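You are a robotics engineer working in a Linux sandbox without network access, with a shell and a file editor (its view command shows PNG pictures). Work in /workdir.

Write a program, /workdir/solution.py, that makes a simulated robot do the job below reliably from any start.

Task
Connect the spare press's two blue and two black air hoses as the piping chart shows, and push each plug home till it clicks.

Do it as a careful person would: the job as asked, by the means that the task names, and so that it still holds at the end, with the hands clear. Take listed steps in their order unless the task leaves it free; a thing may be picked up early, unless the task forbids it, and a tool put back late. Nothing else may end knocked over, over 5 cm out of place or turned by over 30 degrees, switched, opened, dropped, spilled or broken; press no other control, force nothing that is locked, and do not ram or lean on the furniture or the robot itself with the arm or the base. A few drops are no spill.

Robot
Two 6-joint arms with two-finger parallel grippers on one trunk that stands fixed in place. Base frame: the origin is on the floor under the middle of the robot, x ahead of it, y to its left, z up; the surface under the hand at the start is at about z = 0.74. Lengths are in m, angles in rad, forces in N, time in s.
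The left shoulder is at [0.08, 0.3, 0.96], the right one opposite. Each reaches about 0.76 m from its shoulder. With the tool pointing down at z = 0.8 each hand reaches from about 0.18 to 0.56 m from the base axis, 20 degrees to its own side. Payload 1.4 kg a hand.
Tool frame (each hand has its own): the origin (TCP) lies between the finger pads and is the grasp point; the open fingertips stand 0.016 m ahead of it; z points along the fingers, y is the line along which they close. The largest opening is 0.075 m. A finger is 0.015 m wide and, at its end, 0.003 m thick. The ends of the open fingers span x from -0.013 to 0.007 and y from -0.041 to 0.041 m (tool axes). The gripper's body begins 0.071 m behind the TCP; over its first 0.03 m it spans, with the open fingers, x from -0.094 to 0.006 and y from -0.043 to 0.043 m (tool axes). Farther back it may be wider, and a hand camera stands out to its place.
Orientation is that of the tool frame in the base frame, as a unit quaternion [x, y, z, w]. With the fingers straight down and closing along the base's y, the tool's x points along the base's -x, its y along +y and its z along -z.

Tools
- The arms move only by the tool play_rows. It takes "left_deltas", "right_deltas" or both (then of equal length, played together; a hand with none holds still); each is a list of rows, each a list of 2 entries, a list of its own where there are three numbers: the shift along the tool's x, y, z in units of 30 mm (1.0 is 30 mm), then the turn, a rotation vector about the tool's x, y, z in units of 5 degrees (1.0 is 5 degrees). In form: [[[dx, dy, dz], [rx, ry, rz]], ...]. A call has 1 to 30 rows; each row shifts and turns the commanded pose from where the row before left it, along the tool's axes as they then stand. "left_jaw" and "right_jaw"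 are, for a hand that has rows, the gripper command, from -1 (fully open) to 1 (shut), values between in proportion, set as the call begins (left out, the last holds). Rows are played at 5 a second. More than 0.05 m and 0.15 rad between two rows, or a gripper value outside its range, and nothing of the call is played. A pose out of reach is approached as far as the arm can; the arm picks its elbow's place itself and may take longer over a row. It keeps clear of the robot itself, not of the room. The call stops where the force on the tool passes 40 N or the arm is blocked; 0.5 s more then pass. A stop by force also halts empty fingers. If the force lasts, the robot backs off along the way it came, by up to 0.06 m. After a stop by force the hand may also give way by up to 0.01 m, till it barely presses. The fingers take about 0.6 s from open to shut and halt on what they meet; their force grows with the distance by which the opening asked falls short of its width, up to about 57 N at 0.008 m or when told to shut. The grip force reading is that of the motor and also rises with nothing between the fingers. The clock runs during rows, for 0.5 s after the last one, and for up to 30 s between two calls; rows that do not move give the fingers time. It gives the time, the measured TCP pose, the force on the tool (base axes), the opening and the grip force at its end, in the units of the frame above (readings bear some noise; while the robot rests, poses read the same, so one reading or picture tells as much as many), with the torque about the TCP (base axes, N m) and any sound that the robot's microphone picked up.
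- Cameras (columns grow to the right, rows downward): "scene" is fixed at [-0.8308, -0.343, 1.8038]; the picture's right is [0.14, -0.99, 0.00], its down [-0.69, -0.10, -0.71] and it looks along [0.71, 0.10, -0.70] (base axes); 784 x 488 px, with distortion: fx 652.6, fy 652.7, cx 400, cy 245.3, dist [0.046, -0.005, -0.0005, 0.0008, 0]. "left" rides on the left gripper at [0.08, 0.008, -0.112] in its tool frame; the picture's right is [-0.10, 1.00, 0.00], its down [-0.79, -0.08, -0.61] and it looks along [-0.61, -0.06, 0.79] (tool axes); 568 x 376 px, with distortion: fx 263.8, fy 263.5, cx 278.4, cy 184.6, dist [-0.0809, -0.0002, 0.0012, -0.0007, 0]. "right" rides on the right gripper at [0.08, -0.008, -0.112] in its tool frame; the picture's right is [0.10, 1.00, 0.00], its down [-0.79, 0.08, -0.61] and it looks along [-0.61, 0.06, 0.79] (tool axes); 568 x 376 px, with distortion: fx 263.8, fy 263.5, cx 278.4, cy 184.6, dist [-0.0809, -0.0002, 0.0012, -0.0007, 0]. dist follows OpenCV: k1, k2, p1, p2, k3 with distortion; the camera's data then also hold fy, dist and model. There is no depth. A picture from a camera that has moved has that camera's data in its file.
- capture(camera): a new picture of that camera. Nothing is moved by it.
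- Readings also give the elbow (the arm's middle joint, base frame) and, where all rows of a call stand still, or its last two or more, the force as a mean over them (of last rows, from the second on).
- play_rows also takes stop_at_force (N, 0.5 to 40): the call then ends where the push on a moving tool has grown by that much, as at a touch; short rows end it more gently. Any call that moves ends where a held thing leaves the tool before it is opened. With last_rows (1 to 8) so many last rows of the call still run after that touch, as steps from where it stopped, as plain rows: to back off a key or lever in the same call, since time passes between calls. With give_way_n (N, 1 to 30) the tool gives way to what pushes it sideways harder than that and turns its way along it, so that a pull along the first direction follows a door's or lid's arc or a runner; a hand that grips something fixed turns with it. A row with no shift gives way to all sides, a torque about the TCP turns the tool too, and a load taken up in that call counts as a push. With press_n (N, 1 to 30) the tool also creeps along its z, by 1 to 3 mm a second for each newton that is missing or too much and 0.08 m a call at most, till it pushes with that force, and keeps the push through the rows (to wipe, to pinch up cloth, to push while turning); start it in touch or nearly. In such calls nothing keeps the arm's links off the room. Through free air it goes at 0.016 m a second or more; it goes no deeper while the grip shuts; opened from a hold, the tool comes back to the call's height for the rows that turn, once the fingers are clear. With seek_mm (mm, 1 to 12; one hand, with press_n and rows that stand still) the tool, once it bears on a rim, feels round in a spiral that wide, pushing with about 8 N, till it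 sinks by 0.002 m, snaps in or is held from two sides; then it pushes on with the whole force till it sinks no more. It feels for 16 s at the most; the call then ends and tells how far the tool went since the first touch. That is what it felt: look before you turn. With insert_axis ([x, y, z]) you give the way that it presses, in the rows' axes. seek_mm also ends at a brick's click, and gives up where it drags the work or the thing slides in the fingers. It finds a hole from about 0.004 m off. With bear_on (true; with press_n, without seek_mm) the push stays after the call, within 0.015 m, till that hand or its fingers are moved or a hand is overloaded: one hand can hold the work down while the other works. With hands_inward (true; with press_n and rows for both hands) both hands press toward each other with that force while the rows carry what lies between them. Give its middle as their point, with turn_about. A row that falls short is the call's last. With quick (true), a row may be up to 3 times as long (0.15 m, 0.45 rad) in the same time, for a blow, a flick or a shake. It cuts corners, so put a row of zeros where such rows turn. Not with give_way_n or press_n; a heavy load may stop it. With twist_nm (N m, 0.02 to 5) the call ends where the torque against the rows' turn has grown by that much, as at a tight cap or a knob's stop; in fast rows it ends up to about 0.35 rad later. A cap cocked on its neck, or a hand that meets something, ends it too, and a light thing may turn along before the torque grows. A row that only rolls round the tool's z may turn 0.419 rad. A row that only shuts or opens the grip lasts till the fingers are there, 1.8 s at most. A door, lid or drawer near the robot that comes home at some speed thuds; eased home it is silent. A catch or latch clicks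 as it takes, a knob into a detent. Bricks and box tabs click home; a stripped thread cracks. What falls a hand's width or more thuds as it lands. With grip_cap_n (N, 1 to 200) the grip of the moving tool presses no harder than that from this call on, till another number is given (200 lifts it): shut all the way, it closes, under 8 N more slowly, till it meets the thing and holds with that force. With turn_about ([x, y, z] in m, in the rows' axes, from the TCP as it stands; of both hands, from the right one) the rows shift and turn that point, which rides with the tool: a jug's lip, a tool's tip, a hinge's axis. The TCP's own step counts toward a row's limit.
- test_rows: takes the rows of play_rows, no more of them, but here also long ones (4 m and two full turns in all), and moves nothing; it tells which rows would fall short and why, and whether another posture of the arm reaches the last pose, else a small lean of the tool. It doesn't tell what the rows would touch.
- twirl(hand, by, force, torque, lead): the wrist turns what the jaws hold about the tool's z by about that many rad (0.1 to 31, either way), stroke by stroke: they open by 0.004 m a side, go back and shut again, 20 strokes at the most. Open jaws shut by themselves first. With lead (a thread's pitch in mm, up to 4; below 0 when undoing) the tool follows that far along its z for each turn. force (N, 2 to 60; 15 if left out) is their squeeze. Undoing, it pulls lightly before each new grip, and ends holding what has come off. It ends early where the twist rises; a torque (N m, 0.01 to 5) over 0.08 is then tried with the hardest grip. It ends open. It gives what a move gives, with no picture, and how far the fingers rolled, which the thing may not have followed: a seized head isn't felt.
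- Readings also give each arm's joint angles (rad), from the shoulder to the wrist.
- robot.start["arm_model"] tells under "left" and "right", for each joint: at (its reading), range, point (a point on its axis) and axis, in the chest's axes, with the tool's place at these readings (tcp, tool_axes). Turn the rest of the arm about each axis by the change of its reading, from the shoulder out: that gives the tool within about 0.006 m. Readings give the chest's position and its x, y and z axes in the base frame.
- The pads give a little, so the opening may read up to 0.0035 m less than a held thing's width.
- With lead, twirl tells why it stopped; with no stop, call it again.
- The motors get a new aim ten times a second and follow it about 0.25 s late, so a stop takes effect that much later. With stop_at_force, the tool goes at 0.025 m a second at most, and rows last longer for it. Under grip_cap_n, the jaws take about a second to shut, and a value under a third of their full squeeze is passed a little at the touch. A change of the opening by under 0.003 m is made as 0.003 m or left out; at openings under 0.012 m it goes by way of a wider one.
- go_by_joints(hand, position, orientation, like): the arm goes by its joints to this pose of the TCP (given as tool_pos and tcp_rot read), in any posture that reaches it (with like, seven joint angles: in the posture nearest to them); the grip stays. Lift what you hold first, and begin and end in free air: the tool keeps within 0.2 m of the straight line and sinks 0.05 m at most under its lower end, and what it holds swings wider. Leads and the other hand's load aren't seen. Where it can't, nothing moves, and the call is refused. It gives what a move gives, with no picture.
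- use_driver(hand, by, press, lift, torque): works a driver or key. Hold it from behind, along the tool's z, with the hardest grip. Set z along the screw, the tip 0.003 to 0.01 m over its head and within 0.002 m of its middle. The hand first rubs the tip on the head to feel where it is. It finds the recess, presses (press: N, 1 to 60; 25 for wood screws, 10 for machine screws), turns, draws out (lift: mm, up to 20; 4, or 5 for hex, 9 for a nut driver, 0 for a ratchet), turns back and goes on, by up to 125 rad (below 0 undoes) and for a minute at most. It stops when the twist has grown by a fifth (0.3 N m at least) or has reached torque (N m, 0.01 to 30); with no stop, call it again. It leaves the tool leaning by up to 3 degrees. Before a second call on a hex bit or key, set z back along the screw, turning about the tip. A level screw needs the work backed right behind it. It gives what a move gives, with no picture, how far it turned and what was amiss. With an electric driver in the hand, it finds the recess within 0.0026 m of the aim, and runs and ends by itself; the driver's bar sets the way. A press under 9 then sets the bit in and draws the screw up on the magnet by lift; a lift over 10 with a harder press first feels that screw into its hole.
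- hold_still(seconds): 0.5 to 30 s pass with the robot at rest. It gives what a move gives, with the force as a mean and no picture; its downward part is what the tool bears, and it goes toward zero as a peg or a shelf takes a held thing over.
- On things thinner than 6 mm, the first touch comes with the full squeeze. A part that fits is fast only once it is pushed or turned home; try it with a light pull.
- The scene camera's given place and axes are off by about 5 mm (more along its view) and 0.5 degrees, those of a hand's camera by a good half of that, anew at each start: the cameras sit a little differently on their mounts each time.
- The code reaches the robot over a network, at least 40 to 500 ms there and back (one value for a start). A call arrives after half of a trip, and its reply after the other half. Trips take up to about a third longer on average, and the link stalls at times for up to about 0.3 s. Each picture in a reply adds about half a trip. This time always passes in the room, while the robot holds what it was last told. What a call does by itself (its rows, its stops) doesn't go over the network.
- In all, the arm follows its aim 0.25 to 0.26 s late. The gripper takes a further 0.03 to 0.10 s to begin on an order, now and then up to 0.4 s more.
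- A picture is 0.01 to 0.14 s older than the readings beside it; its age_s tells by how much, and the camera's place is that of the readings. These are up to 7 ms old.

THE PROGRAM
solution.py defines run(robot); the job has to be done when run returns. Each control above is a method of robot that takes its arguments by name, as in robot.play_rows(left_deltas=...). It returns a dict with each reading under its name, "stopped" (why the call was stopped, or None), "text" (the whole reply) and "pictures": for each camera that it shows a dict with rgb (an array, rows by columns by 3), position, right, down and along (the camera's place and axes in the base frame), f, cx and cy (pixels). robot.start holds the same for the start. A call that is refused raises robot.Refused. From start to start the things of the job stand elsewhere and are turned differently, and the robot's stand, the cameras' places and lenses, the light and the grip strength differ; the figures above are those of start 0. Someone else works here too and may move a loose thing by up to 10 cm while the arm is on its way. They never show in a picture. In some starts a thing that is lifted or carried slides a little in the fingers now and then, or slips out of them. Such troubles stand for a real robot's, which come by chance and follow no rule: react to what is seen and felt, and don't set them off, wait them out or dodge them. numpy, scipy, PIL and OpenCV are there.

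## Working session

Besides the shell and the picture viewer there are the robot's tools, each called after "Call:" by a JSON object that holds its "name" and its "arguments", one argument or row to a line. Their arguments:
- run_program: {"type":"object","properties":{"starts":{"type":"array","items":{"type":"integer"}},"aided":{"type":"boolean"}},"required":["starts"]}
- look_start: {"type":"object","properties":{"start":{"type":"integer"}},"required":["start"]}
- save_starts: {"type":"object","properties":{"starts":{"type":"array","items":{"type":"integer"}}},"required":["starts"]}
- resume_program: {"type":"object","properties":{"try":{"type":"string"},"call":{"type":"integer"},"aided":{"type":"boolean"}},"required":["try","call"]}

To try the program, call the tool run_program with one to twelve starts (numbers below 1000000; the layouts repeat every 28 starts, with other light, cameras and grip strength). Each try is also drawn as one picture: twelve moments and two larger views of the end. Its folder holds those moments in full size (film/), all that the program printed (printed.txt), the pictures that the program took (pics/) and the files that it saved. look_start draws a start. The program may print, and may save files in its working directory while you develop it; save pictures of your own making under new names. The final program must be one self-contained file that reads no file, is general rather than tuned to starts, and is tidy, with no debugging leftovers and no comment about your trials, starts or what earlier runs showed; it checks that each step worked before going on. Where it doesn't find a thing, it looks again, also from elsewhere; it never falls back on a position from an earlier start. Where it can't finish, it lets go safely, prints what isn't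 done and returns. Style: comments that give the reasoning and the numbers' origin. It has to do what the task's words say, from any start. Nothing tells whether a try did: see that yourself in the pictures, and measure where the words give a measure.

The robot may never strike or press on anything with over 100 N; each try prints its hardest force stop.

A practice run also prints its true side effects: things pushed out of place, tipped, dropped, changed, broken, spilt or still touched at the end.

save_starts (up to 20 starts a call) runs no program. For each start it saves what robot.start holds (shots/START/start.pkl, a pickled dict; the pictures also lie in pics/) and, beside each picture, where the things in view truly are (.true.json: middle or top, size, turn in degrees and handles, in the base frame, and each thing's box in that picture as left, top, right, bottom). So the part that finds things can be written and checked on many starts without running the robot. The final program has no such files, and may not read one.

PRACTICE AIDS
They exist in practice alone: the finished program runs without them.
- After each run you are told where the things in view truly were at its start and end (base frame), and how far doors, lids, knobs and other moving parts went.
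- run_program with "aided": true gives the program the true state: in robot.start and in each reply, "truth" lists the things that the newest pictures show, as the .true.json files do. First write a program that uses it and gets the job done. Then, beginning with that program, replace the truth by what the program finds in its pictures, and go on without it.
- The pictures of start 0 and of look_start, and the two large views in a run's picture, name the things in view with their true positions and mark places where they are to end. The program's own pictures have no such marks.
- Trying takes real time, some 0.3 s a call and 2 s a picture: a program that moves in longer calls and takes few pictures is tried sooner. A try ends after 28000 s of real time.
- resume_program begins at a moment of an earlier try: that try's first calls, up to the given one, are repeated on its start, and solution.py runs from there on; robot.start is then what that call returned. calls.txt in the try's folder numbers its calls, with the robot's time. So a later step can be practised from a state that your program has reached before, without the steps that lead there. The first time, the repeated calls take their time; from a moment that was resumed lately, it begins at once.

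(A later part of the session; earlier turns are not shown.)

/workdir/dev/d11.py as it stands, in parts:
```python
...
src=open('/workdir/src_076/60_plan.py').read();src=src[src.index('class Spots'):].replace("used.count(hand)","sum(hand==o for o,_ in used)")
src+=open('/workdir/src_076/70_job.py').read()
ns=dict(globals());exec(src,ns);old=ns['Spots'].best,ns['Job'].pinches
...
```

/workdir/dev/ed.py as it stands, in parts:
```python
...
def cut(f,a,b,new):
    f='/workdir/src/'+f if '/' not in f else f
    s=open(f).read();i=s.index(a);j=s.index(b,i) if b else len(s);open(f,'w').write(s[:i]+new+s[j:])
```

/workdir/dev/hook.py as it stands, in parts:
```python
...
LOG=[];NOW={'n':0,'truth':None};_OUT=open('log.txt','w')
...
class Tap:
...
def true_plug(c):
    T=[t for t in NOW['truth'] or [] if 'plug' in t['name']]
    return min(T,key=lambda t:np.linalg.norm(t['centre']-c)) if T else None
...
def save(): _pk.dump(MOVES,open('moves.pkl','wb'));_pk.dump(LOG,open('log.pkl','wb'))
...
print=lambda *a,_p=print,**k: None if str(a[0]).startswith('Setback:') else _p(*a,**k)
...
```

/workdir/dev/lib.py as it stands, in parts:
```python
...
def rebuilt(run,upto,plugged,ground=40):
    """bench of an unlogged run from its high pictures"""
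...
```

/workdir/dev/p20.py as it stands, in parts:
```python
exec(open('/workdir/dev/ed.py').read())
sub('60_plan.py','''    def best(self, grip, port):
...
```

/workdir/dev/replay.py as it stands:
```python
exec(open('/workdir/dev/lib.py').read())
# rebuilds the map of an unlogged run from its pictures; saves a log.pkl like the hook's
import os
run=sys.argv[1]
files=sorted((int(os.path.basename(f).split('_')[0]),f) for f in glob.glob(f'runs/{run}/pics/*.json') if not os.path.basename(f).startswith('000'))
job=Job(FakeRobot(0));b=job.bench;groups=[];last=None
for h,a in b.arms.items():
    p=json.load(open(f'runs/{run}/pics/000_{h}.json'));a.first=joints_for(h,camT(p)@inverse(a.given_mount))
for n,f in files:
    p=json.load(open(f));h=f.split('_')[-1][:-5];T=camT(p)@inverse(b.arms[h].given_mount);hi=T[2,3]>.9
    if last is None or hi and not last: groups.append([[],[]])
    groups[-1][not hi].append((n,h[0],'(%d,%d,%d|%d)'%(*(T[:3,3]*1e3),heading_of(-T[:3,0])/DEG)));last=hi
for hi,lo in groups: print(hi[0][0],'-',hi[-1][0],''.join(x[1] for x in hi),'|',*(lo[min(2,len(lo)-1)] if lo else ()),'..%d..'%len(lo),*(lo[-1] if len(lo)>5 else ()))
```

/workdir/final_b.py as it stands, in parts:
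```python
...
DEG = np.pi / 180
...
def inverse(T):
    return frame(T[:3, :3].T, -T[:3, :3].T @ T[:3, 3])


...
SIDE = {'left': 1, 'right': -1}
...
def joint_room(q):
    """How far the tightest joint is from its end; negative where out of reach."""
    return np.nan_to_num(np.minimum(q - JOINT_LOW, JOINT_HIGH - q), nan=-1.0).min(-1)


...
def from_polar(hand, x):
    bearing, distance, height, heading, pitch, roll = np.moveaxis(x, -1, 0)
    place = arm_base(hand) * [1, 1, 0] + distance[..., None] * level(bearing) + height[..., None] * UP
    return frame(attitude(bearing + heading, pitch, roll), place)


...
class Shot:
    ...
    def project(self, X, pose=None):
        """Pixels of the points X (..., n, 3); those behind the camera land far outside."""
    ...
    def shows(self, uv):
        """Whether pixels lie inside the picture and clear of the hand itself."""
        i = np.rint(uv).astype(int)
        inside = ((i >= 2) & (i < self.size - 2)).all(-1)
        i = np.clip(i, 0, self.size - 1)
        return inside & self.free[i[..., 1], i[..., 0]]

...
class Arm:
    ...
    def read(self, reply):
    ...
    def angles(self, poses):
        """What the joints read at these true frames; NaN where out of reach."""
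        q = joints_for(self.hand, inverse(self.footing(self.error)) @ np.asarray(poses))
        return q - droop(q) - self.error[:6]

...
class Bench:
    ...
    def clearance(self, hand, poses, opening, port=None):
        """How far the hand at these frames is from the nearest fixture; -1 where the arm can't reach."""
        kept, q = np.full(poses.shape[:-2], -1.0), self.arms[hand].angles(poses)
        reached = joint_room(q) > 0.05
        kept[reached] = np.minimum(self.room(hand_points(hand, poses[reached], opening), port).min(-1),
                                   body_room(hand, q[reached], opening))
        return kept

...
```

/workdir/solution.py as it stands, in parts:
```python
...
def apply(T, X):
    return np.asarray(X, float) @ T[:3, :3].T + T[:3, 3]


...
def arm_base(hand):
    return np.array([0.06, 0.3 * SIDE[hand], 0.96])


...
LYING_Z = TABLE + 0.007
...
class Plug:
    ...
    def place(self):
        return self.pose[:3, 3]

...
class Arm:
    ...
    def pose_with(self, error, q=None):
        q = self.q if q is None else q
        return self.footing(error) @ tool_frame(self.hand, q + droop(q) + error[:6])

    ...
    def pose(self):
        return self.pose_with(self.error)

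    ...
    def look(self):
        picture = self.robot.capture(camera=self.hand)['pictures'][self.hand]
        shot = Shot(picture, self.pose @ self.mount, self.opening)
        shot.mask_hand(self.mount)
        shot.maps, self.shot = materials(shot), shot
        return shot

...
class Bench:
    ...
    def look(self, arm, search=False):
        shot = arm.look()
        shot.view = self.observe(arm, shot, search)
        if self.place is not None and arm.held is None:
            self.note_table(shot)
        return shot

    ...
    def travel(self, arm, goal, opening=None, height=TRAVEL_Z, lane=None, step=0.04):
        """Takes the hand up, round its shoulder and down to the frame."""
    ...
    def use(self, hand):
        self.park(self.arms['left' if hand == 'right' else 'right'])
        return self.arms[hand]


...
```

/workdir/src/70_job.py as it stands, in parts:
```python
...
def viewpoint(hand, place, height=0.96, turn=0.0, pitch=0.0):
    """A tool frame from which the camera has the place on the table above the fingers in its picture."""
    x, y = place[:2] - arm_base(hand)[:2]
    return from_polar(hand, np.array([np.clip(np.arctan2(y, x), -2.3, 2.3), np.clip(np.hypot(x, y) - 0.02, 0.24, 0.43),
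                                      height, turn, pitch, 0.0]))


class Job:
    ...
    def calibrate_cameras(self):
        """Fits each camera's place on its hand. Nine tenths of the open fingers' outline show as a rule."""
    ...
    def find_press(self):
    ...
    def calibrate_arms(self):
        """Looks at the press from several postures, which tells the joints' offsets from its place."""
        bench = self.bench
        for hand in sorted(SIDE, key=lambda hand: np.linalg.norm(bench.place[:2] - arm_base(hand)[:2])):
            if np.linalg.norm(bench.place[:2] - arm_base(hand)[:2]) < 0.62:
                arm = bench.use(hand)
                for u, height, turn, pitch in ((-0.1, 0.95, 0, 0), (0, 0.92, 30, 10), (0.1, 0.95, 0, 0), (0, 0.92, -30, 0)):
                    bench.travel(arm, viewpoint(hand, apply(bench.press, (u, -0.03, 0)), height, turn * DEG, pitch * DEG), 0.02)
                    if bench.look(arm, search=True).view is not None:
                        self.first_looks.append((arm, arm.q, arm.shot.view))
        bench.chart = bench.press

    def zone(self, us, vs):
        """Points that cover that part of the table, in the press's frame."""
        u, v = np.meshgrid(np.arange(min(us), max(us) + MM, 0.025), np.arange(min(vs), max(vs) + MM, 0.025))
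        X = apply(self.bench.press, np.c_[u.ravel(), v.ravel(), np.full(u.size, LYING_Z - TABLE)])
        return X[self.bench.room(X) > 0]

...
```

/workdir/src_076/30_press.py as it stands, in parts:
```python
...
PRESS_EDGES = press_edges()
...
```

```bash
cd /workdir; cat > dev/d19.py <<'EOF'
exec(open('/workdir/dev/lib.py').read())
for run,far in (('077_start212','left'),('077_start213','right')):
    job,b=rebuilt(run,60,[],2);arm=b.arms[far];print(run,b.place)
    st=np.array(list(itertools.product(range(-65,-20,10),(.3,.37,.44),(.93,.96),range(-90,91,15),(0,15,30))))
    poses=from_polar(far,np.c_[st[:,0]*SIDE[far]*DEG,st[:,1],st[:,2],st[:,3]*SIDE[far]*DEG,st[:,4]*DEG,0*st[:,0]])
    ok=(b.clearance(far,poses,.02)>.04)&(joint_room(arm.angles(poses))>.2);R=[]
    shot=b.arms['left' if far=='right' else 'right'].shot
    for s,p in zip(st[ok],poses[ok]):
        view=inverse(b.press)@p@arm.mount
        R.append((round(shot.shows(shot.project(PRESS_EDGES.point,view)).mean(),2),-round(np.linalg.norm(view[:3,3]),2),tuple(map(float,s)),(p[:3,3]*1e3).round()))
    R.sort(key=lambda r:-(r[0]+r[1]))
    for r in R[:14]: print('  ',*r)
EOF
OMP_NUM_THREADS=1 python3 dev/d19.py; sed -n '/^def fit_press/,/^def /p' src/30_press.py; sed -n '/^def from_polar/,/^def /p' src/*.py; sed -n 1,40p dev/hook.py; sed -n 96,110p dev/hook.py
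```

```text
077_start212 [ 0.2797 -0.4289 -2.4585]
   1.0 -0.5 (-65.0, 0.44, 0.93, -60.0, 30.0) [246. -99. 930.]
   0.97 -0.51 (-65.0, 0.44, 0.96, -60.0, 30.0) [246. -99. 960.]
   1.0 -0.54 (-55.0, 0.44, 0.93, -75.0, 30.0) [312. -60. 930.]
   0.99 -0.55 (-65.0, 0.37, 0.93, -60.0, 15.0) [216. -35. 930.]
   0.96 -0.52 (-65.0, 0.44, 0.96, 15.0, 30.0) [246. -99. 960.]
   1.0 -0.57 (-65.0, 0.37, 0.96, -60.0, 15.0) [216. -35. 960.]
   1.0 -0.57 (-65.0, 0.37, 0.96, -60.0, 30.0) [216. -35. 960.]
   0.98 -0.55 (-65.0, 0.37, 0.93, -60.0, 30.0) [216. -35. 930.]
   1.0 -0.58 (-55.0, 0.37, 0.93, -75.0, 15.0) [272.  -3. 930.]
   1.0 -0.58 (-55.0, 0.37, 0.93, -75.0, 30.0) [272.  -3. 930.]
   0.95 -0.53 (-65.0, 0.44, 0.96, 0.0, 30.0) [246. -99. 960.]
   0.97 -0.55 (-55.0, 0.44, 0.96, 0.0, 30.0) [312. -60. 960.]
   1.0 -0.59 (-55.0, 0.37, 0.96, -75.0, 15.0) [272.  -3. 960.]
   1.0 -0.59 (-55.0, 0.37, 0.96, -75.0, 30.0) [272.  -3. 960.]
077_start213 [ 0.2621  0.4755 -0.9415]
   1.0 -0.52 (-65.0, 0.44, 0.93, -75.0, 15.0) [246.  99. 930.]
   1.0 -0.54 (-65.0, 0.44, 0.93, -60.0, 30.0) [246.  99. 930.]
   1.0 -0.55 (-65.0, 0.44, 0.96, -60.0, 30.0) [246.  99. 960.]
   1.0 -0.55 (-65.0, 0.44, 0.96, 30.0, 30.0) [246.  99. 960.]
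   0.96 -0.52 (-65.0, 0.44, 0.93, -75.0, 30.0) [246.  99. 930.]
   0.97 -0.53 (-65.0, 0.44, 0.93, 30.0, 30.0) [246.  99. 930.]
   0.99 -0.55 (-65.0, 0.44, 0.96, 30.0, 15.0) [246.  99. 960.]
   0.96 -0.53 (-65.0, 0.44, 0.93, 30.0, 15.0) [246.  99. 930.]
   1.0 -0.58 (-55.0, 0.44, 0.93, -75.0, 30.0) [312.  60. 930.]
   1.0 -0.58 (-55.0, 0.44, 0.93, 0.0, 30.0) [312.  60. 930.]
   1.0 -0.58 (-55.0, 0.44, 0.96, 15.0, 15.0) [312.  60. 960.]
   0.97 -0.55 (-65.0, 0.44, 0.93, 15.0, 30.0) [246.  99. 930.]
   0.98 -0.56 (-65.0, 0.44, 0.96, 15.0, 30.0) [246.  99. 960.]
   1.0 -0.59 (-65.0, 0.37, 0.93, -60.0, 15.0) [216.  35. 930.]
def fit_press(shot, starts, expected, spread, plugged=(), least=20):
    """The camera's frame relative to the press and what the picture tells of it, or None."""
    edges, maps = PRESS_EDGES, press_maps(shot, 0.7)
    on_port = np.isin(edges.kind, ('bore', 'brass'))
    covered = np.zeros(len(on_port), bool)
    for port in plugged:
        covered |= on_port & (np.abs(edges.point[:, 0] - PORT_U[port]) < 0.012)

    def usable(pose):
        to_eye = pose[:3, 3] - edges.point
        slant, far = unit(to_eye), np.linalg.norm(to_eye, axis=1) > 0.3
        hidden = (hidden_by(PRESS_BOXES, edges.point, pose[:3, 3], -MM)
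                  | hidden_by(PLATFORM[None], apply(shot.pose @ inverse(pose), edges.point), shot.pose[:3, 3], 5 * MM))
        return (shot.shows(shot.project(edges.point, pose)) & ~hidden & ~covered
                & np.where(on_port, -slant[:, 1] > 0.4, slant[:, 2] > 0.25) & ~(far & (edges.kind == 'bore')))

    fits = [fit_edges(shot, pose, edges, usable, maps, (4, 3, 2, 1.5), expected, spread) for pose in starts]
    pose, info, use, hit = max(fits, key=lambda fit: fit[3].sum() - 0.4 * fit[2].sum())
    marks = edges.kind != 'plate'
    if (hit & marks).sum() < least or (hit & marks).sum() < 0.55 * (use & marks).sum() or hit.sum() < 0.6 * use.sum():
        return None
    return pose, info


def search_press(shot):
def from_polar(hand, x):
    bearing, distance, height, heading, pitch, roll = np.moveaxis(x, -1, 0)
    place = arm_base(hand) * [1, 1, 0] + distance[..., None] * level(bearing) + height[..., None] * UP
    return frame(attitude(bearing + heading, pitch, roll), place)


# ---------------------------------------------------------------- pictures

def rescale(a, low, high):


# ================= development only
import pickle as _pk, traceback as _tb, time as _time, sys as _sys
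np.set_printoptions(precision=4,suppress=True,linewidth=200)
LOG=[];NOW={'n':0,'truth':None};_OUT=open('log.txt','w')
def say(*a): print('[%d]'%NOW['n'],*[np.round(x,4) if isinstance(x,(float,np.floating)) else x for x in a],file=_OUT,flush=True)
class Tap:
    def __init__(s,r): s._r=r;s.start=r.start;s.Refused=r.Refused
    def __getattr__(s,k):
        f=getattr(s._r,k)
        def g(**a):
            r=f(**a);NOW['n']+=1
            if k=='capture': NOW['truth']=r.get('truth');NOW['pic']=r['pictures'][a['camera']]
            else:
                x=[l for l in r['text'].split('\n') if not l.startswith(('left_','right_','chest','time','stops so')) and 'allow a turn' not in l and 'was blocked' not in l]
                if x: say('   >',[l[:150] for l in x])
            return r
        return g
_look=Arm.look
def _logged(arm):
    sh=_look(arm);b=NOW['bench']
    LOG.append(dict(n=NOW['n'],hand=arm.hand,pic={k:v for k,v in NOW['pic'].items() if k!='rgb'},png=cv2.imencode('.png',NOW['pic']['rgb'])[1],pose=sh.pose,view=None,opening=sh.opening,mount=arm.mount,q=arm.q,error=arm.error,place=b.place,truth=NOW['truth'],tool=arm.pose,plugged=set(b.plugged),held=arm.held))
    return sh
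Arm.look=_logged
def _wrap(cls,name,before=None,after=None):
    f=getattr(cls,name)
    def g(s,*a,**k):
        if before: before(s,*a,**k)
        r=f(s,*a,**k)
        if after: after(s,r,*a,**k)
        return r
    setattr(cls,name,g)
def _b(s,r,*a,**k): NOW['bench']=s
_wrap(Bench,'__init__',after=_b)
def _b(s,r,*a,**k): LOG[-1].update(pose=r.pose,view=r.view,place=s.place)
_wrap(Bench,'look',after=_b)
def _dir(t):
    y=(t['yaw']-90)*DEG;s=np.sin(t['tilt']*DEG);d=np.array([np.cos(y)*s,np.sin(y)*s,-np.cos(t['tilt']*DEG)]);return d*np.sign(d@NOW['bench'].press[:3,1])
def uvh(T): b=NOW['bench'];u,v,z=apply(inverse(b.press),T[:3,3])*1e3;return '(%d,%d,%d)'%(u,v,wrap(heading_of(T[:3,0])-b.place[2]-np.pi/2)/DEG)
def _b(s,why): _si(s,why);say('SETBACK',why,[f.name for f in _tb.extract_stack()[-7:-1] if f.name!='g'],'openings',[a.opening for a in NOW['bench'].arms.values()])
Setback.__init__=_b
def _b(s,r,plugs,port,*a): say('choose',port,a,'of',len(plugs),r[0] and (uvh(r[0].plug.pose),r[0].plug.back),None if r[1] is None else uvh(r[1]))
_wrap(Job,'choose',after=_b)
def _b(s,r,line,way): a=s.arm;t=apply(a.held,(TIP,0,0));say('  fed',((apply(a.pose,t)-apply(line,t))@s.bench.press[:3,:3]*1e3).round(1))
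_wrap(Handling,'feed',after=_b)
def run(robot):
    robot=Tap(robot);j=Job(robot);t0=_time.process_time()
    try: j.work();j.finish()
    except Exception: _tb.print_exc(file=_sys.stdout,limit=-3)
    b=j.bench;print('cpu %d'%(_time.process_time()-t0),'moves',sum(map(len,j.moves.values())),'shift',(untwist(inverse(b.chart)@b.press)/np.repeat([DEG,MM],3))[2:5].round());save()
print=lambda *a,_p=print,**k: None if str(a[0]).startswith('Setback:') else _p(*a,**k)
MOST_SETBACKS=8
```

```bash
cd /workdir; cp -r src src_077; cat > /tmp/e5.py <<'EOF'
exec(open('/workdir/dev/ed.py').read())
cut('70_job.py',"            if np.linalg.norm(bench.place[:2] - arm_base(hand)[:2]) < 0.62:","        bench.chart = bench.press",'''            arm = bench.use(hand)
            if np.linalg.norm(bench.place[:2] - arm_base(hand)[:2]) < 0.62:
                for u, height, turn, pitch in ((-0.1, 0.95, 0, 0), (0, 0.92, 30, 10), (0.1, 0.95, 0, 0), (0, 0.92, -30, 0)):
                    bench.travel(arm, viewpoint(hand, apply(bench.press, (u, -0.03, 0)), height, turn * DEG, pitch * DEG), 0.02)
                    if bench.look(arm, search=True).view is not None:
                        self.first_looks.append((arm, arm.q, arm.shot.view))
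            else:  # it stands on the other arm's side: this one reaches across, and has it on either side of its fingers
                for turn, pitch in ((20, 25), (-65, 20)):
                    across = np.array([-60 * DEG * SIDE[hand], 0.43, 0.95, turn * DEG * SIDE[hand], pitch * DEG, 0])
                    bench.travel(arm, from_polar(hand, across), 0.02)
                    bench.look(arm)
''')
EOF
python3 /tmp/e5.py; sh dev/build.sh; cat >> solution.py <<'EOF'
def run(robot):
    robot=Tap(robot);j=Job(robot);b=j.bench
    j.calibrate_cameras();j.find_press();j.calibrate_arms()
    far=max(SIDE,key=lambda h:np.linalg.norm(b.place[:2]-arm_base(h)[:2]));arm=b.arms[far]
    print('views',[(l['hand'][0],l['view'] is not None) for l in LOG[-7:]],'err',(arm.error[:6]/DEG).round(1))
    for bearing,turn in ((-50,0),(-30,-40),(-45,50)):
        b.travel(arm,from_polar(far,np.array([bearing*DEG*SIDE[far],.36,.96,turn*DEG*SIDE[far],0,0])),.02)
        b.loose=[];shot=b.look(arm);raw=arm.pose_with(0*arm.error)@arm.mount
        for p in b.loose:
            t=true_plug(p.place);d=raw[:3,:3]@shot.pose[:3,:3].T@(p.place-shot.pose[:3,3]);old=raw[:3,3]+d*(LYING_Z-raw[2,3])/d[2]
            t2=true_plug(old)
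            if t: print('  ',bearing,'dist %.2f'%np.linalg.norm(p.place-shot.pose[:3,3]),'new',((p.place-t['centre'])[:2]*1e3).round(),'old',((old-t['centre'])[:2]*1e3).round())
    save()
EOF
```

```text
(no output)
```

Call:
{"name": "run_program", "arguments": {
  "starts": [210,213,214,209],
  "aided": true
}}

```text
start 210: the program ran to its end; ended at 41 s after 27 calls; force stops 0; side effects: none; picture: runs/078_start210/film.png
truly, at the start (base frame, m): blue air hose middle [-0.002, -0.52, 0.747]; blue hose plug middle [-0.102, -0.465, 0.747], turned -132.0 degrees; blue hose plug middle [-0.074, -0.436, 0.747], turned -140.0 degrees; blue air hose middle [0.037, -0.56, 0.747]; blue hose plug middle [-0.066, -0.509, 0.747], turned -131.0 degrees; blue hose plug middle [-0.038, -0.479, 0.747], turned -138.0 degrees; black air hose middle [0.493, -0.056, 0.744]; black hose plug middle [0.587, -0.12, 0.747], turned 42.0 degrees; black hose plug middle [0.557, -0.15, 0.747], turned 34.0 degrees; black air hose middle [0.386, -0.106, 0.744]; black hose plug middle [0.489, -0.154, 0.747], turned 52.0 degrees; black hose plug middle [0.465, -0.187, 0.747], turned 44.0 degrees; spare press middle [0.275, -0.437, 0.787], turned -129.0 degrees; piping chart middle [0.441, -0.594, 0.873], turned -135.0 degrees
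truly, at the end (base frame, m): blue air hose middle [-0.002, -0.52, 0.747]; blue hose plug middle [-0.102, -0.465, 0.747], turned -132.0 degrees; blue hose plug middle [-0.074, -0.436, 0.747], turned -140.0 degrees; blue air hose middle [0.037, -0.56, 0.747]; blue hose plug middle [-0.066, -0.509, 0.747], turned -131.0 degrees; blue hose plug middle [-0.038, -0.479, 0.747], turned -138.0 degrees; black air hose middle [0.493, -0.056, 0.744]; black hose plug middle [0.587, -0.12, 0.747], turned 42.0 degrees; black hose plug middle [0.557, -0.15, 0.747], turned 34.0 degrees; black air hose middle [0.386, -0.106, 0.744]; black hose plug middle [0.489, -0.154, 0.747], turned 52.0 degrees; black hose plug middle [0.465, -0.187, 0.747], turned 44.0 degrees; spare press middle [0.275, -0.437, 0.787], turned -129.0 degrees; piping chart middle [0.441, -0.594, 0.873], turned -135.0 degrees
views [('r', True), ('r', True), ('r', True), ('r', True), ('r', True), ('l', True), ('l', True)] err [-0.2 -0.8 -0.3 -1.1  0.2 -0.7]
   -50 dist 0.47 new [-2.  6.] old [-16.  30.]
   -30 dist 0.51 new [-2.  1.] old [-13.  25.]
   -45 dist 0.45 new [-3. -1.] old [-20.  19.]
   -45 dist 0.46 new [-4. -1.] old [-19.  19.]
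   -45 dist 0.49 new [-3. -0.] old [-27.  22.]
   -45 dist 0.50 new [-4. -1.] old [-30.  21.]

start 213: the program ran to its end; ended at 46 s after 26 calls; force stops 0; side effects: none; picture: runs/078_start213/film.png
truly, at the start (base frame, m): blue air hose middle [0.489, 0.115, 0.744]; blue hose plug middle [0.425, 0.022, 0.747], turned -48.0 degrees; blue hose plug middle [0.396, 0.052, 0.747], turned -56.0 degrees; blue air hose middle [0.321, 0.157, 0.744]; blue hose plug middle [0.279, 0.052, 0.747], turned -35.0 degrees; blue hose plug middle [0.244, 0.074, 0.747], turned -43.0 degrees; black air hose middle [-0.085, 0.635, 0.744]; black hose plug middle [-0.021, 0.729, 0.747], turned 132.0 degrees; black hose plug middle [0.008, 0.699, 0.747], turned 125.0 degrees; black air hose middle [-0.018, 0.567, 0.744]; black hose plug middle [0.033, 0.668, 0.747], turned 140.0 degrees; black hose plug middle [0.066, 0.643, 0.747], turned 132.0 degrees; spare press middle [0.269, 0.469, 0.787], turned -53.0 degrees; piping chart middle [0.457, 0.597, 0.873], turned -45.0 degrees
truly, at the end (base frame, m): blue air hose middle [0.489, 0.115, 0.744]; blue hose plug middle [0.425, 0.022, 0.747], turned -48.0 degrees; blue hose plug middle [0.396, 0.052, 0.747], turned -56.0 degrees; blue air hose middle [0.321, 0.157, 0.744]; blue hose plug middle [0.279, 0.052, 0.747], turned -35.0 degrees; blue hose plug middle [0.244, 0.074, 0.747], turned -43.0 degrees; black air hose middle [-0.085, 0.635, 0.744]; black hose plug middle [-0.021, 0.729, 0.747], turned 132.0 degrees; black hose plug middle [0.008, 0.699, 0.747], turned 125.0 degrees; black air hose middle [-0.018, 0.567, 0.744]; black hose plug middle [0.033, 0.668, 0.747], turned 140.0 degrees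; black hose plug middle [0.066, 0.643, 0.747], turned 132.0 degrees; spare press middle [0.269, 0.469, 0.787], turned -53.0 degrees; piping chart middle [0.457, 0.597, 0.873], turned -45.0 degrees
views [('l', True), ('l', True), ('l', True), ('l', True), ('l', True), ('r', True), ('r', True)] err [ 0.8  0.4 -0.3  5.1 -1.1  1.1]
   -50 dist 0.37 new [-5.  4.] old [ 1. 40.]
   -50 dist 0.39 new [-4.  5.] old [ 6. 34.]
   -50 dist 0.36 new [-5.  3.] old [ 1. 36.]
   -30 dist 0.42 new [-1.  9.] old [12. 40.]
   -30 dist 0.44 new [-2. 10.] old [11. 43.]
   -30 dist 0.40 new [-3.  7.] old [15. 36.]
   -45 dist 0.34 new [-5.  7.] old [ 8. 36.]
   -45 dist 0.38 new [-6.  8.] old [14. 35.]
   -45 dist 0.38 new [-5.  8.] old [15. 33.]
   -45 dist 0.35 new [-4.  9.] old [ 9. 40.]

start 214: the program ran to its end; ended at 44 s after 27 calls; force stops 0; side effects: none; picture: runs/078_start214/film.png
truly, at the start (base frame, m): blue air hose middle [-0.04, -0.552, 0.747]; blue hose plug middle [-0.152, -0.525, 0.747], turned -118.0 degrees; blue hose plug middle [-0.132, -0.489, 0.747], turned -126.0 degrees; blue air hose middle [0.116, -0.523, 0.744]; blue hose plug middle [0.001, -0.525, 0.747], turned -86.0 degrees; blue hose plug middle [0.008, -0.486, 0.747], turned -89.0 degrees; black air hose middle [0.493, -0.056, 0.746]; black hose plug middle [0.588, -0.12, 0.747], turned 43.0 degrees; black hose plug middle [0.559, -0.148, 0.747], turned 35.0 degrees; black air hose middle [0.418, -0.065, 0.744]; black hose plug middle [0.495, -0.149, 0.747], turned 28.0 degrees; black hose plug middle [0.46, -0.17, 0.747], turned 22.0 degrees; spare press middle [0.279, -0.438, 0.789], turned -137.0 degrees; piping chart middle [0.486, -0.559, 0.873], turned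 -130.0 degrees
truly, at the end (base frame, m): blue air hose middle [-0.04, -0.552, 0.747]; blue hose plug middle [-0.152, -0.525, 0.747], turned -118.0 degrees; blue hose plug middle [-0.132, -0.489, 0.747], turned -126.0 degrees; blue air hose middle [0.116, -0.523, 0.744]; blue hose plug middle [0.001, -0.525, 0.747], turned -86.0 degrees; blue hose plug middle [0.008, -0.486, 0.747], turned -89.0 degrees; black air hose middle [0.493, -0.056, 0.746]; black hose plug middle [0.588, -0.12, 0.747], turned 43.0 degrees; black hose plug middle [0.559, -0.148, 0.747], turned 35.0 degrees; black air hose middle [0.418, -0.065, 0.744]; black hose plug middle [0.495, -0.149, 0.747], turned 28.0 degrees; black hose plug middle [0.46, -0.17, 0.747], turned 22.0 degrees; spare press middle [0.279, -0.438, 0.789], turned -137.0 degrees; piping chart middle [0.486, -0.559, 0.873], turned -130.0 degrees
views [('l', True), ('r', True), ('r', True), ('r', True), ('r', True), ('l', True), ('l', True)] err [-0.3 -1.  -0.5 -4.3 -0.8  2.4]
   -30 dist 0.50 new [4. 8.] old [-35.  48.]
   -45 dist 0.45 new [5. 4.] old [-41.  36.]
   -45 dist 0.46 new [5. 5.] old [-44.  34.]
   -45 dist 0.50 new [5. 4.] old [-54.  34.]
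   -45 dist 0.51 new [6. 3.] old [-56.  29.]

start 209: the program ran to its end; ended at 44 s after 26 calls; force stops 0; side effects: none; picture: runs/078_start209/film.png
truly, at the start (base frame, m): blue air hose middle [0.359, 0.106, 0.744]; blue hose plug middle [0.292, 0.014, 0.747], turned -49.0 degrees; blue hose plug middle [0.263, 0.046, 0.747], turned -57.0 degrees; blue air hose middle [0.449, 0.292, 0.748]; blue hose plug middle [0.435, 0.18, 0.747], turned -20.0 degrees; blue hose plug middle [0.394, 0.194, 0.748], turned -31.0 degrees; black air hose middle [-0.085, 0.635, 0.744]; black hose plug middle [-0.021, 0.729, 0.747], turned 133.0 degrees; black hose plug middle [0.008, 0.699, 0.747], turned 125.0 degrees; black air hose middle [-0.031, 0.554, 0.744]; black hose plug middle [0.042, 0.641, 0.747], turned 126.0 degrees; black hose plug middle [0.068, 0.608, 0.747], turned 118.0 degrees; spare press middle [0.247, 0.447, 0.787], turned -49.0 degrees; piping chart middle [0.459, 0.595, 0.873], turned -44.0 degrees
truly, at the end (base frame, m): blue air hose middle [0.359, 0.106, 0.744]; blue hose plug middle [0.292, 0.014, 0.747], turned -49.0 degrees; blue hose plug middle [0.263, 0.046, 0.747], turned -57.0 degrees; blue air hose middle [0.449, 0.292, 0.748]; blue hose plug middle [0.435, 0.18, 0.747], turned -20.0 degrees; blue hose plug middle [0.394, 0.194, 0.748], turned -31.0 degrees; black air hose middle [-0.085, 0.635, 0.744]; black hose plug middle [-0.021, 0.729, 0.747], turned 133.0 degrees; black hose plug middle [0.008, 0.699, 0.747], turned 125.0 degrees; black air hose middle [-0.031, 0.554, 0.744]; black hose plug middle [0.042, 0.641, 0.747], turned 126.0 degrees; spare press middle [0.247, 0.447, 0.787], turned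 -49.0 degrees; piping chart middle [0.459, 0.595, 0.873], turned -44.0 degrees
views [('l', True), ('l', True), ('l', True), ('l', True), ('l', True), ('r', False), ('r', True)] err [ 0.4  0.1 -0.2  3.3  0.3  1.9]
   -50 dist 0.35 new [-2.  6.] old [ 6. 23.]
   -50 dist 0.35 new [-2.  7.] old [ 5. 23.]
   -50 dist 0.47 new [-1. 10.] old [18. 32.]
   -30 dist 0.39 new [2. 7.] old [14. 18.]
   -30 dist 0.42 new [1. 4.] old [14. 17.]
   -30 dist 0.50 new [4. 4.] old [24. 23.]
   -45 dist 0.34 new [-2.  9.] old [ 9. 21.]
   -45 dist 0.45 new [-2. 14.] old [22. 32.]
   -45 dist 0.34 new [-1.  9.] old [11. 23.]
   -45 dist 0.44 new [-4. 11.] old [18. 29.]
```

```bash
cd /workdir; cat src/*.py > solution.py; cp solution.py final_c.py; python3 -c "import solution"; awk 'length>130{print FILENAME": "FNR}' src/*.py; tail -8 solution.py
```

```text
        missing = [f'{colour} plug in port {port}' for port, colour in COLOUR_OF.items() if port not in self.bench.plugged]
        print('Not done: ' + ', '.join(missing) if missing else 'All eight plugs have clicked home.')


def run(robot):
    job = Job(robot)
    job.work()
    job.finish()
```

Call:
{"name": "run_program", "arguments": {
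  "starts": [216,217,218,219,220,221]
}}

```text
start 216: the program ran to its end; ended at 2320 s after 1427 calls; force stops 1, the hardest at 40 N; side effects: none; picture: runs/079_start216/film.png
truly, at the start (base frame, m): blue air hose middle [-0.049, -0.499, 0.744]; blue hose plug middle [-0.148, -0.442, 0.747], turned -133.0 degrees; blue hose plug middle [-0.122, -0.412, 0.747], turned -141.0 degrees; blue air hose middle [0.088, -0.589, 0.745]; blue hose plug middle [-0.024, -0.569, 0.747], turned -119.0 degrees; blue hose plug middle [-0.011, -0.532, 0.747], turned 11.0 degrees; black air hose middle [0.375, -0.022, 0.744]; black hose plug middle [0.488, -0.028, 0.747], turned 74.0 degrees; black hose plug middle [0.479, -0.068, 0.747], turned 66.0 degrees; black air hose middle [0.357, -0.106, 0.744]; black hose plug middle [0.468, -0.128, 0.747], turned 66.0 degrees; black hose plug middle [0.453, -0.166, 0.747], turned 58.0 degrees; spare press middle [0.272, -0.431, 0.789], turned -123.0 degrees; piping chart middle [0.445, -0.609, 0.873], turned -138.0 degrees
truly, at the end (base frame, m): blue air hose middle [0.115, -0.439, 0.774]; blue hose plug middle [0.143, -0.564, 0.786], turned 46.0 degrees; blue hose plug middle [0.235, -0.393, 0.786], turned 67.0 degrees; blue air hose middle [0.199, -0.292, 0.772]; blue hose plug middle [0.312, -0.25, 0.786], turned 71.0 degrees; blue hose plug middle [0.252, -0.362, 0.786], turned -112.0 degrees; black air hose middle [0.092, -0.442, 0.778]; black hose plug middle [0.162, -0.529, 0.786], turned 57.0 degrees; black hose plug middle [0.204, -0.452, 0.786], turned 63.0 degrees; black air hose middle [0.176, -0.312, 0.77]; black hose plug middle [0.22, -0.421, 0.785], turned 53.0 degrees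; black hose plug middle [0.294, -0.285, 0.785], turned 64.0 degrees; spare press middle [0.29, -0.441, 0.787], turned -118.0 degrees; piping chart middle [0.445, -0.609, 0.873], turned -138.0 degrees
Setback: the fingers hold no hose, or more than one
Setback: the plug does not go into port 1
All eight plugs have clicked home.

start 217: the program ran to its end; ended at 1773 s after 923 calls; force stops 0; side effects: none; picture: runs/079_start217/film.png
truly, at the start (base frame, m): blue air hose middle [0.418, 0.08, 0.744]; blue hose plug middle [0.341, -0.003, 0.747], turned -55.0 degrees; blue hose plug middle [0.317, 0.03, 0.747], turned -63.0 degrees; blue air hose middle [0.41, 0.222, 0.744]; blue hose plug middle [0.36, 0.121, 0.747], turned -39.0 degrees; blue hose plug middle [0.327, 0.145, 0.747], turned -47.0 degrees; black air hose middle [-0.086, 0.635, 0.745]; black hose plug middle [-0.022, 0.729, 0.747], turned 132.0 degrees; black hose plug middle [0.007, 0.7, 0.747], turned 125.0 degrees; black air hose middle [-0.052, 0.568, 0.744]; black hose plug middle [0.023, 0.653, 0.747], turned 125.0 degrees; black hose plug middle [0.048, 0.619, 0.747], turned 117.0 degrees; spare press middle [0.242, 0.469, 0.787], turned -56.0 degrees; piping chart middle [0.449, 0.584, 0.873], turned -44.0 degrees
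truly, at the end (base frame, m): blue air hose middle [0.185, 0.335, 0.777]; blue hose plug middle [0.311, 0.301, 0.786], turned 118.0 degrees; blue hose plug middle [0.2, 0.462, 0.786], turned 128.0 degrees; blue air hose middle [0.064, 0.489, 0.778]; blue hose plug middle [0.18, 0.491, 0.786], turned 120.0 degrees; blue hose plug middle [0.107, 0.596, 0.786], turned 126.0 degrees; black air hose middle [0.179, 0.311, 0.782]; black hose plug middle [0.288, 0.334, 0.786], turned 121.0 degrees; black hose plug middle [0.239, 0.406, 0.786], turned 126.0 degrees; black air hose middle [0.1, 0.446, 0.772]; black hose plug middle [0.218, 0.435, 0.785], turned 118.0 degrees; black hose plug middle [0.13, 0.563, 0.785], turned 127.0 degrees; spare press middle [0.267, 0.489, 0.787], turned -55.0 degrees; piping chart middle [0.461, 0.589, 0.873], turned -47.0 degrees
All eight plugs have clicked home.

start 218: the program ran to its end; ended at 1802 s after 921 calls; force stops 0; side effects: none; picture: runs/079_start218/film.png
truly, at the start (base frame, m): blue air hose middle [0.08, -0.681, 0.744]; blue hose plug middle [-0.029, -0.651, 0.747], turned -118.0 degrees; blue hose plug middle [-0.01, -0.614, 0.747], turned -127.0 degrees; blue air hose middle [0.005, -0.516, 0.744]; blue hose plug middle [-0.108, -0.501, 0.747], turned -110.0 degrees; blue hose plug middle [-0.095, -0.462, 0.747], turned -118.0 degrees; black air hose middle [0.493, -0.056, 0.744]; black hose plug middle [0.587, -0.12, 0.747], turned 42.0 degrees; black hose plug middle [0.557, -0.15, 0.747], turned 34.0 degrees; black air hose middle [0.397, -0.138, 0.744]; black hose plug middle [0.485, -0.211, 0.747], turned 37.0 degrees; black hose plug middle [0.452, -0.238, 0.747], turned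 29.0 degrees; spare press middle [0.29, -0.431, 0.787], turned -130.0 degrees; piping chart middle [0.445, -0.58, 0.873], turned -137.0 degrees
truly, at the end (base frame, m): blue air hose middle [0.135, -0.435, 0.778]; blue hose plug middle [0.151, -0.56, 0.786], turned 50.0 degrees; blue hose plug middle [0.258, -0.397, 0.786], turned 61.0 degrees; blue air hose middle [0.231, -0.263, 0.778]; blue hose plug middle [0.277, -0.368, 0.786], turned 56.0 degrees; blue hose plug middle [0.347, -0.261, 0.786], turned 58.0 degrees; black air hose middle [0.11, -0.436, 0.784]; black hose plug middle [0.173, -0.528, 0.786], turned 55.0 degrees; black hose plug middle [0.221, -0.454, 0.786], turned 58.0 degrees; black air hose middle [0.205, -0.31, 0.771]; black hose plug middle [0.24, -0.424, 0.785], turned 50.0 degrees; black hose plug middle [0.325, -0.294, 0.785], turned 60.0 degrees; spare press middle [0.308, -0.449, 0.787], turned -123.0 degrees; piping chart middle [0.455, -0.587, 0.873], turned -134.0 degrees
Setback: the plug does not go into port RIGHT B
All eight plugs have clicked home.

start 219: the program ran to its end; ended at 1823 s after 1068 calls; force stops 0; side effects: none; picture: runs/079_start219/film.png
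truly, at the start (base frame, m): blue air hose middle [0.327, -0.246, 0.745]; blue hose plug middle [0.235, -0.313, 0.747], turned -63.0 degrees; blue hose plug middle [0.22, -0.277, 0.747], turned -74.0 degrees; blue air hose middle [0.438, -0.295, 0.744]; blue hose plug middle [0.33, -0.319, 0.747], turned -89.0 degrees; blue hose plug middle [0.328, -0.299, 0.747], turned -91.0 degrees; black air hose middle [0.295, 0.411, 0.744]; black hose plug middle [0.407, 0.431, 0.747], turned 87.0 degrees; black hose plug middle [0.406, 0.389, 0.747], turned 79.0 degrees; black air hose middle [0.336, 0.281, 0.744]; black hose plug middle [0.442, 0.322, 0.747], turned 98.0 degrees; black hose plug middle [0.45, 0.281, 0.747], turned 90.0 degrees; spare press middle [0.52, 0.015, 0.787], turned -88.0 degrees
truly, at the end (base frame, m): blue air hose middle [0.349, 0.125, 0.779]; blue hose plug middle [0.444, 0.191, 0.786], turned -85.0 degrees; blue hose plug middle [0.448, 0.063, 0.786], turned -88.0 degrees; blue air hose middle [0.368, -0.072, 0.776]; blue hose plug middle [0.455, -0.166, 0.786], turned 86.0 degrees; blue hose plug middle [0.449, 0.028, 0.786], turned 97.0 degrees; black air hose middle [0.349, -0.077, 0.781]; black hose plug middle [0.454, -0.127, 0.786], turned 90.0 degrees; black hose plug middle [0.451, -0.039, 0.786], turned 92.0 degrees; black air hose middle [0.349, 0.085, 0.774]; black hose plug middle [0.45, -0.004, 0.785], turned 86.0 degrees; black hose plug middle [0.444, 0.153, 0.785], turned 88.0 degrees
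All eight plugs have clicked home.

start 220: the program ran to its end; ended at 3164 s after 1422 calls; force stops 0; side effects: none; picture: runs/079_start220/film.png
truly, at the start (base frame, m): blue air hose middle [0.358, -0.359, 0.744]; blue hose plug middle [0.246, -0.372, 0.747], turned -97.0 degrees; blue hose plug middle [0.249, -0.33, 0.747], turned -105.0 degrees; blue air hose middle [0.42, -0.225, 0.744]; blue hose plug middle [0.325, -0.288, 0.747], turned -72.0 degrees; blue hose plug middle [0.309, -0.251, 0.747], turned -78.0 degrees; black air hose middle [0.388, 0.409, 0.744]; black hose plug middle [0.5, 0.43, 0.747], turned 87.0 degrees; black hose plug middle [0.5, 0.389, 0.747], turned 80.0 degrees; black air hose middle [0.358, 0.3, 0.744]; black hose plug middle [0.466, 0.333, 0.747], turned 94.0 degrees; black hose plug middle [0.471, 0.292, 0.747], turned 86.0 degrees; spare press middle [0.506, 0.03, 0.789], turned -79.0 degrees
truly, at the end (base frame, m): blue air hose middle [0.373, -0.077, 0.775]; blue hose plug middle [0.436, 0.032, 0.786], turned -77.0 degrees; blue hose plug middle [0.474, -0.16, 0.786], turned -83.0 degrees; blue air hose middle [0.167, 0.167, 0.677]; blue hose plug middle [0.306, 0.17, 0.751], turned 100.0 degrees; black air hose middle [0.342, -0.086, 0.748]; black hose plug middle [0.459, -0.166, 0.747], turned -108.0 degrees; black hose plug middle [0.426, 0.026, 0.748], turned -38.0 degrees; black air hose middle [0.337, 0.057, 0.773]; black hose plug middle [0.442, 0.0, 0.786], turned 97.0 degrees; black hose plug middle [0.411, 0.152, 0.786], turned 104.0 degrees
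Setback: the fingers hold no hose, or more than one
Setback: no plug can be taken
Setback: no plug can be taken
Setback: no plug can be taken
Setback: no plug can be taken
Setback: no plug can be taken
Setback: no plug can be taken
Setback: no plug can be taken
Setback: no plug can be taken
Setback: no plug can be taken
Setback: no plug can be taken
Setback: no plug can be taken
Setback: no plug can be taken
Setback: no plug can be taken
Setback: no plug can be taken
Setback: no plug can be taken
Setback: no plug can be taken
Setback: no plug can be taken
Setback: no plug can be taken
Setback: no plug can be taken
Setback: no plug can be taken
Setback: no plug can be taken
Setback: no plug can be taken
Setback: no plug can be taken
Not done: black plug in port RIGHT B, black plug in port 4, blue plug in port LEFT A, blue plug in port 1

start 221: the program ran to its end; ended at 1550 s after 922 calls; force stops 0; side effects: none; picture: runs/079_start221/film.png
truly, at the start (base frame, m): blue air hose middle [-0.075, -0.525, 0.749]; blue air hose middle [0.037, -0.585, 0.745]; black air hose middle [0.493, -0.056, 0.744]; black hose plug middle [0.587, -0.12, 0.747], turned 43.0 degrees; black hose plug middle [0.558, -0.149, 0.747], turned 35.0 degrees; black air hose middle [0.434, -0.126, 0.744]; black hose plug middle [0.535, -0.177, 0.747], turned 50.0 degrees; black hose plug middle [0.509, -0.21, 0.747], turned 42.0 degrees; spare press middle [0.281, -0.42, 0.787], turned -131.0 degrees; piping chart middle [0.437, -0.596, 0.873], turned -141.0 degrees
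truly, at the end (base frame, m): blue air hose middle [0.255, -0.248, 0.78]; blue hose plug middle [0.287, -0.36, 0.786], turned 47.0 degrees; blue hose plug middle [0.368, -0.261, 0.786], turned 51.0 degrees; blue air hose middle [0.138, -0.412, 0.778]; blue hose plug middle [0.141, -0.538, 0.786], turned 44.0 degrees; blue hose plug middle [0.265, -0.387, 0.786], turned 54.0 degrees; black air hose middle [0.113, -0.41, 0.784]; black hose plug middle [0.166, -0.508, 0.786], turned 48.0 degrees; black hose plug middle [0.222, -0.439, 0.786], turned 51.0 degrees; black air hose middle [0.222, -0.295, 0.772]; black hose plug middle [0.244, -0.412, 0.785], turned 44.0 degrees; black hose plug middle [0.342, -0.292, 0.785], turned 53.0 degrees; spare press middle [0.309, -0.445, 0.787], turned -129.0 degrees; piping chart middle [0.447, -0.603, 0.873], turned -138.0 degrees
All eight plugs have clicked home.
```

```bash
cd /workdir; python3 dev/replay.py 079_start220 | cut -c1-170
```

```text
1 - 60 lrlllllrrrrrlrrllrl | 81 r (322,-283,754|21) ..4..
142 - 154 rrrrrr | 163 l (305,388,787|-12) ..2..
182 - 211 rlrlrlrlrl | 228 l (458,293,754|-5) ..14.. 264 l (400,152,794|6)
271 - 275 lll | 291 l (309,255,755|51) ..15.. 331 l (431,-1,795|5)
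339 - 349 llrll | 359 r (585,-262,797|-76) ..2..
389 - 408 rrlrrrll | 415 r (431,-342,790|-40) ..2..
448 - 457 rrrrr | 482 r (594,-378,764|59) ..15.. 516 r (460,-161,803|9)
522 - 531 rrrrr | 549 r (440,-267,760|-22) ..14.. 586 r (422,34,803|9)
592 - 603 rlrrr | 610 l (308,432,785|22) ..2..
640 - 1498 rlrlrllrrllrlrrllrllrrlrrlrlrrllllrlrlrrlrlrrllllrlrlrrlrlrrllllrlrlrrlrlrrllllrlrlrrlrlrrllllrlrlrrlrlrrllllrlrlrrlrlrrllllrlrlrrlrlrrllllrlrlrrlrlrrllllrlrlr
```

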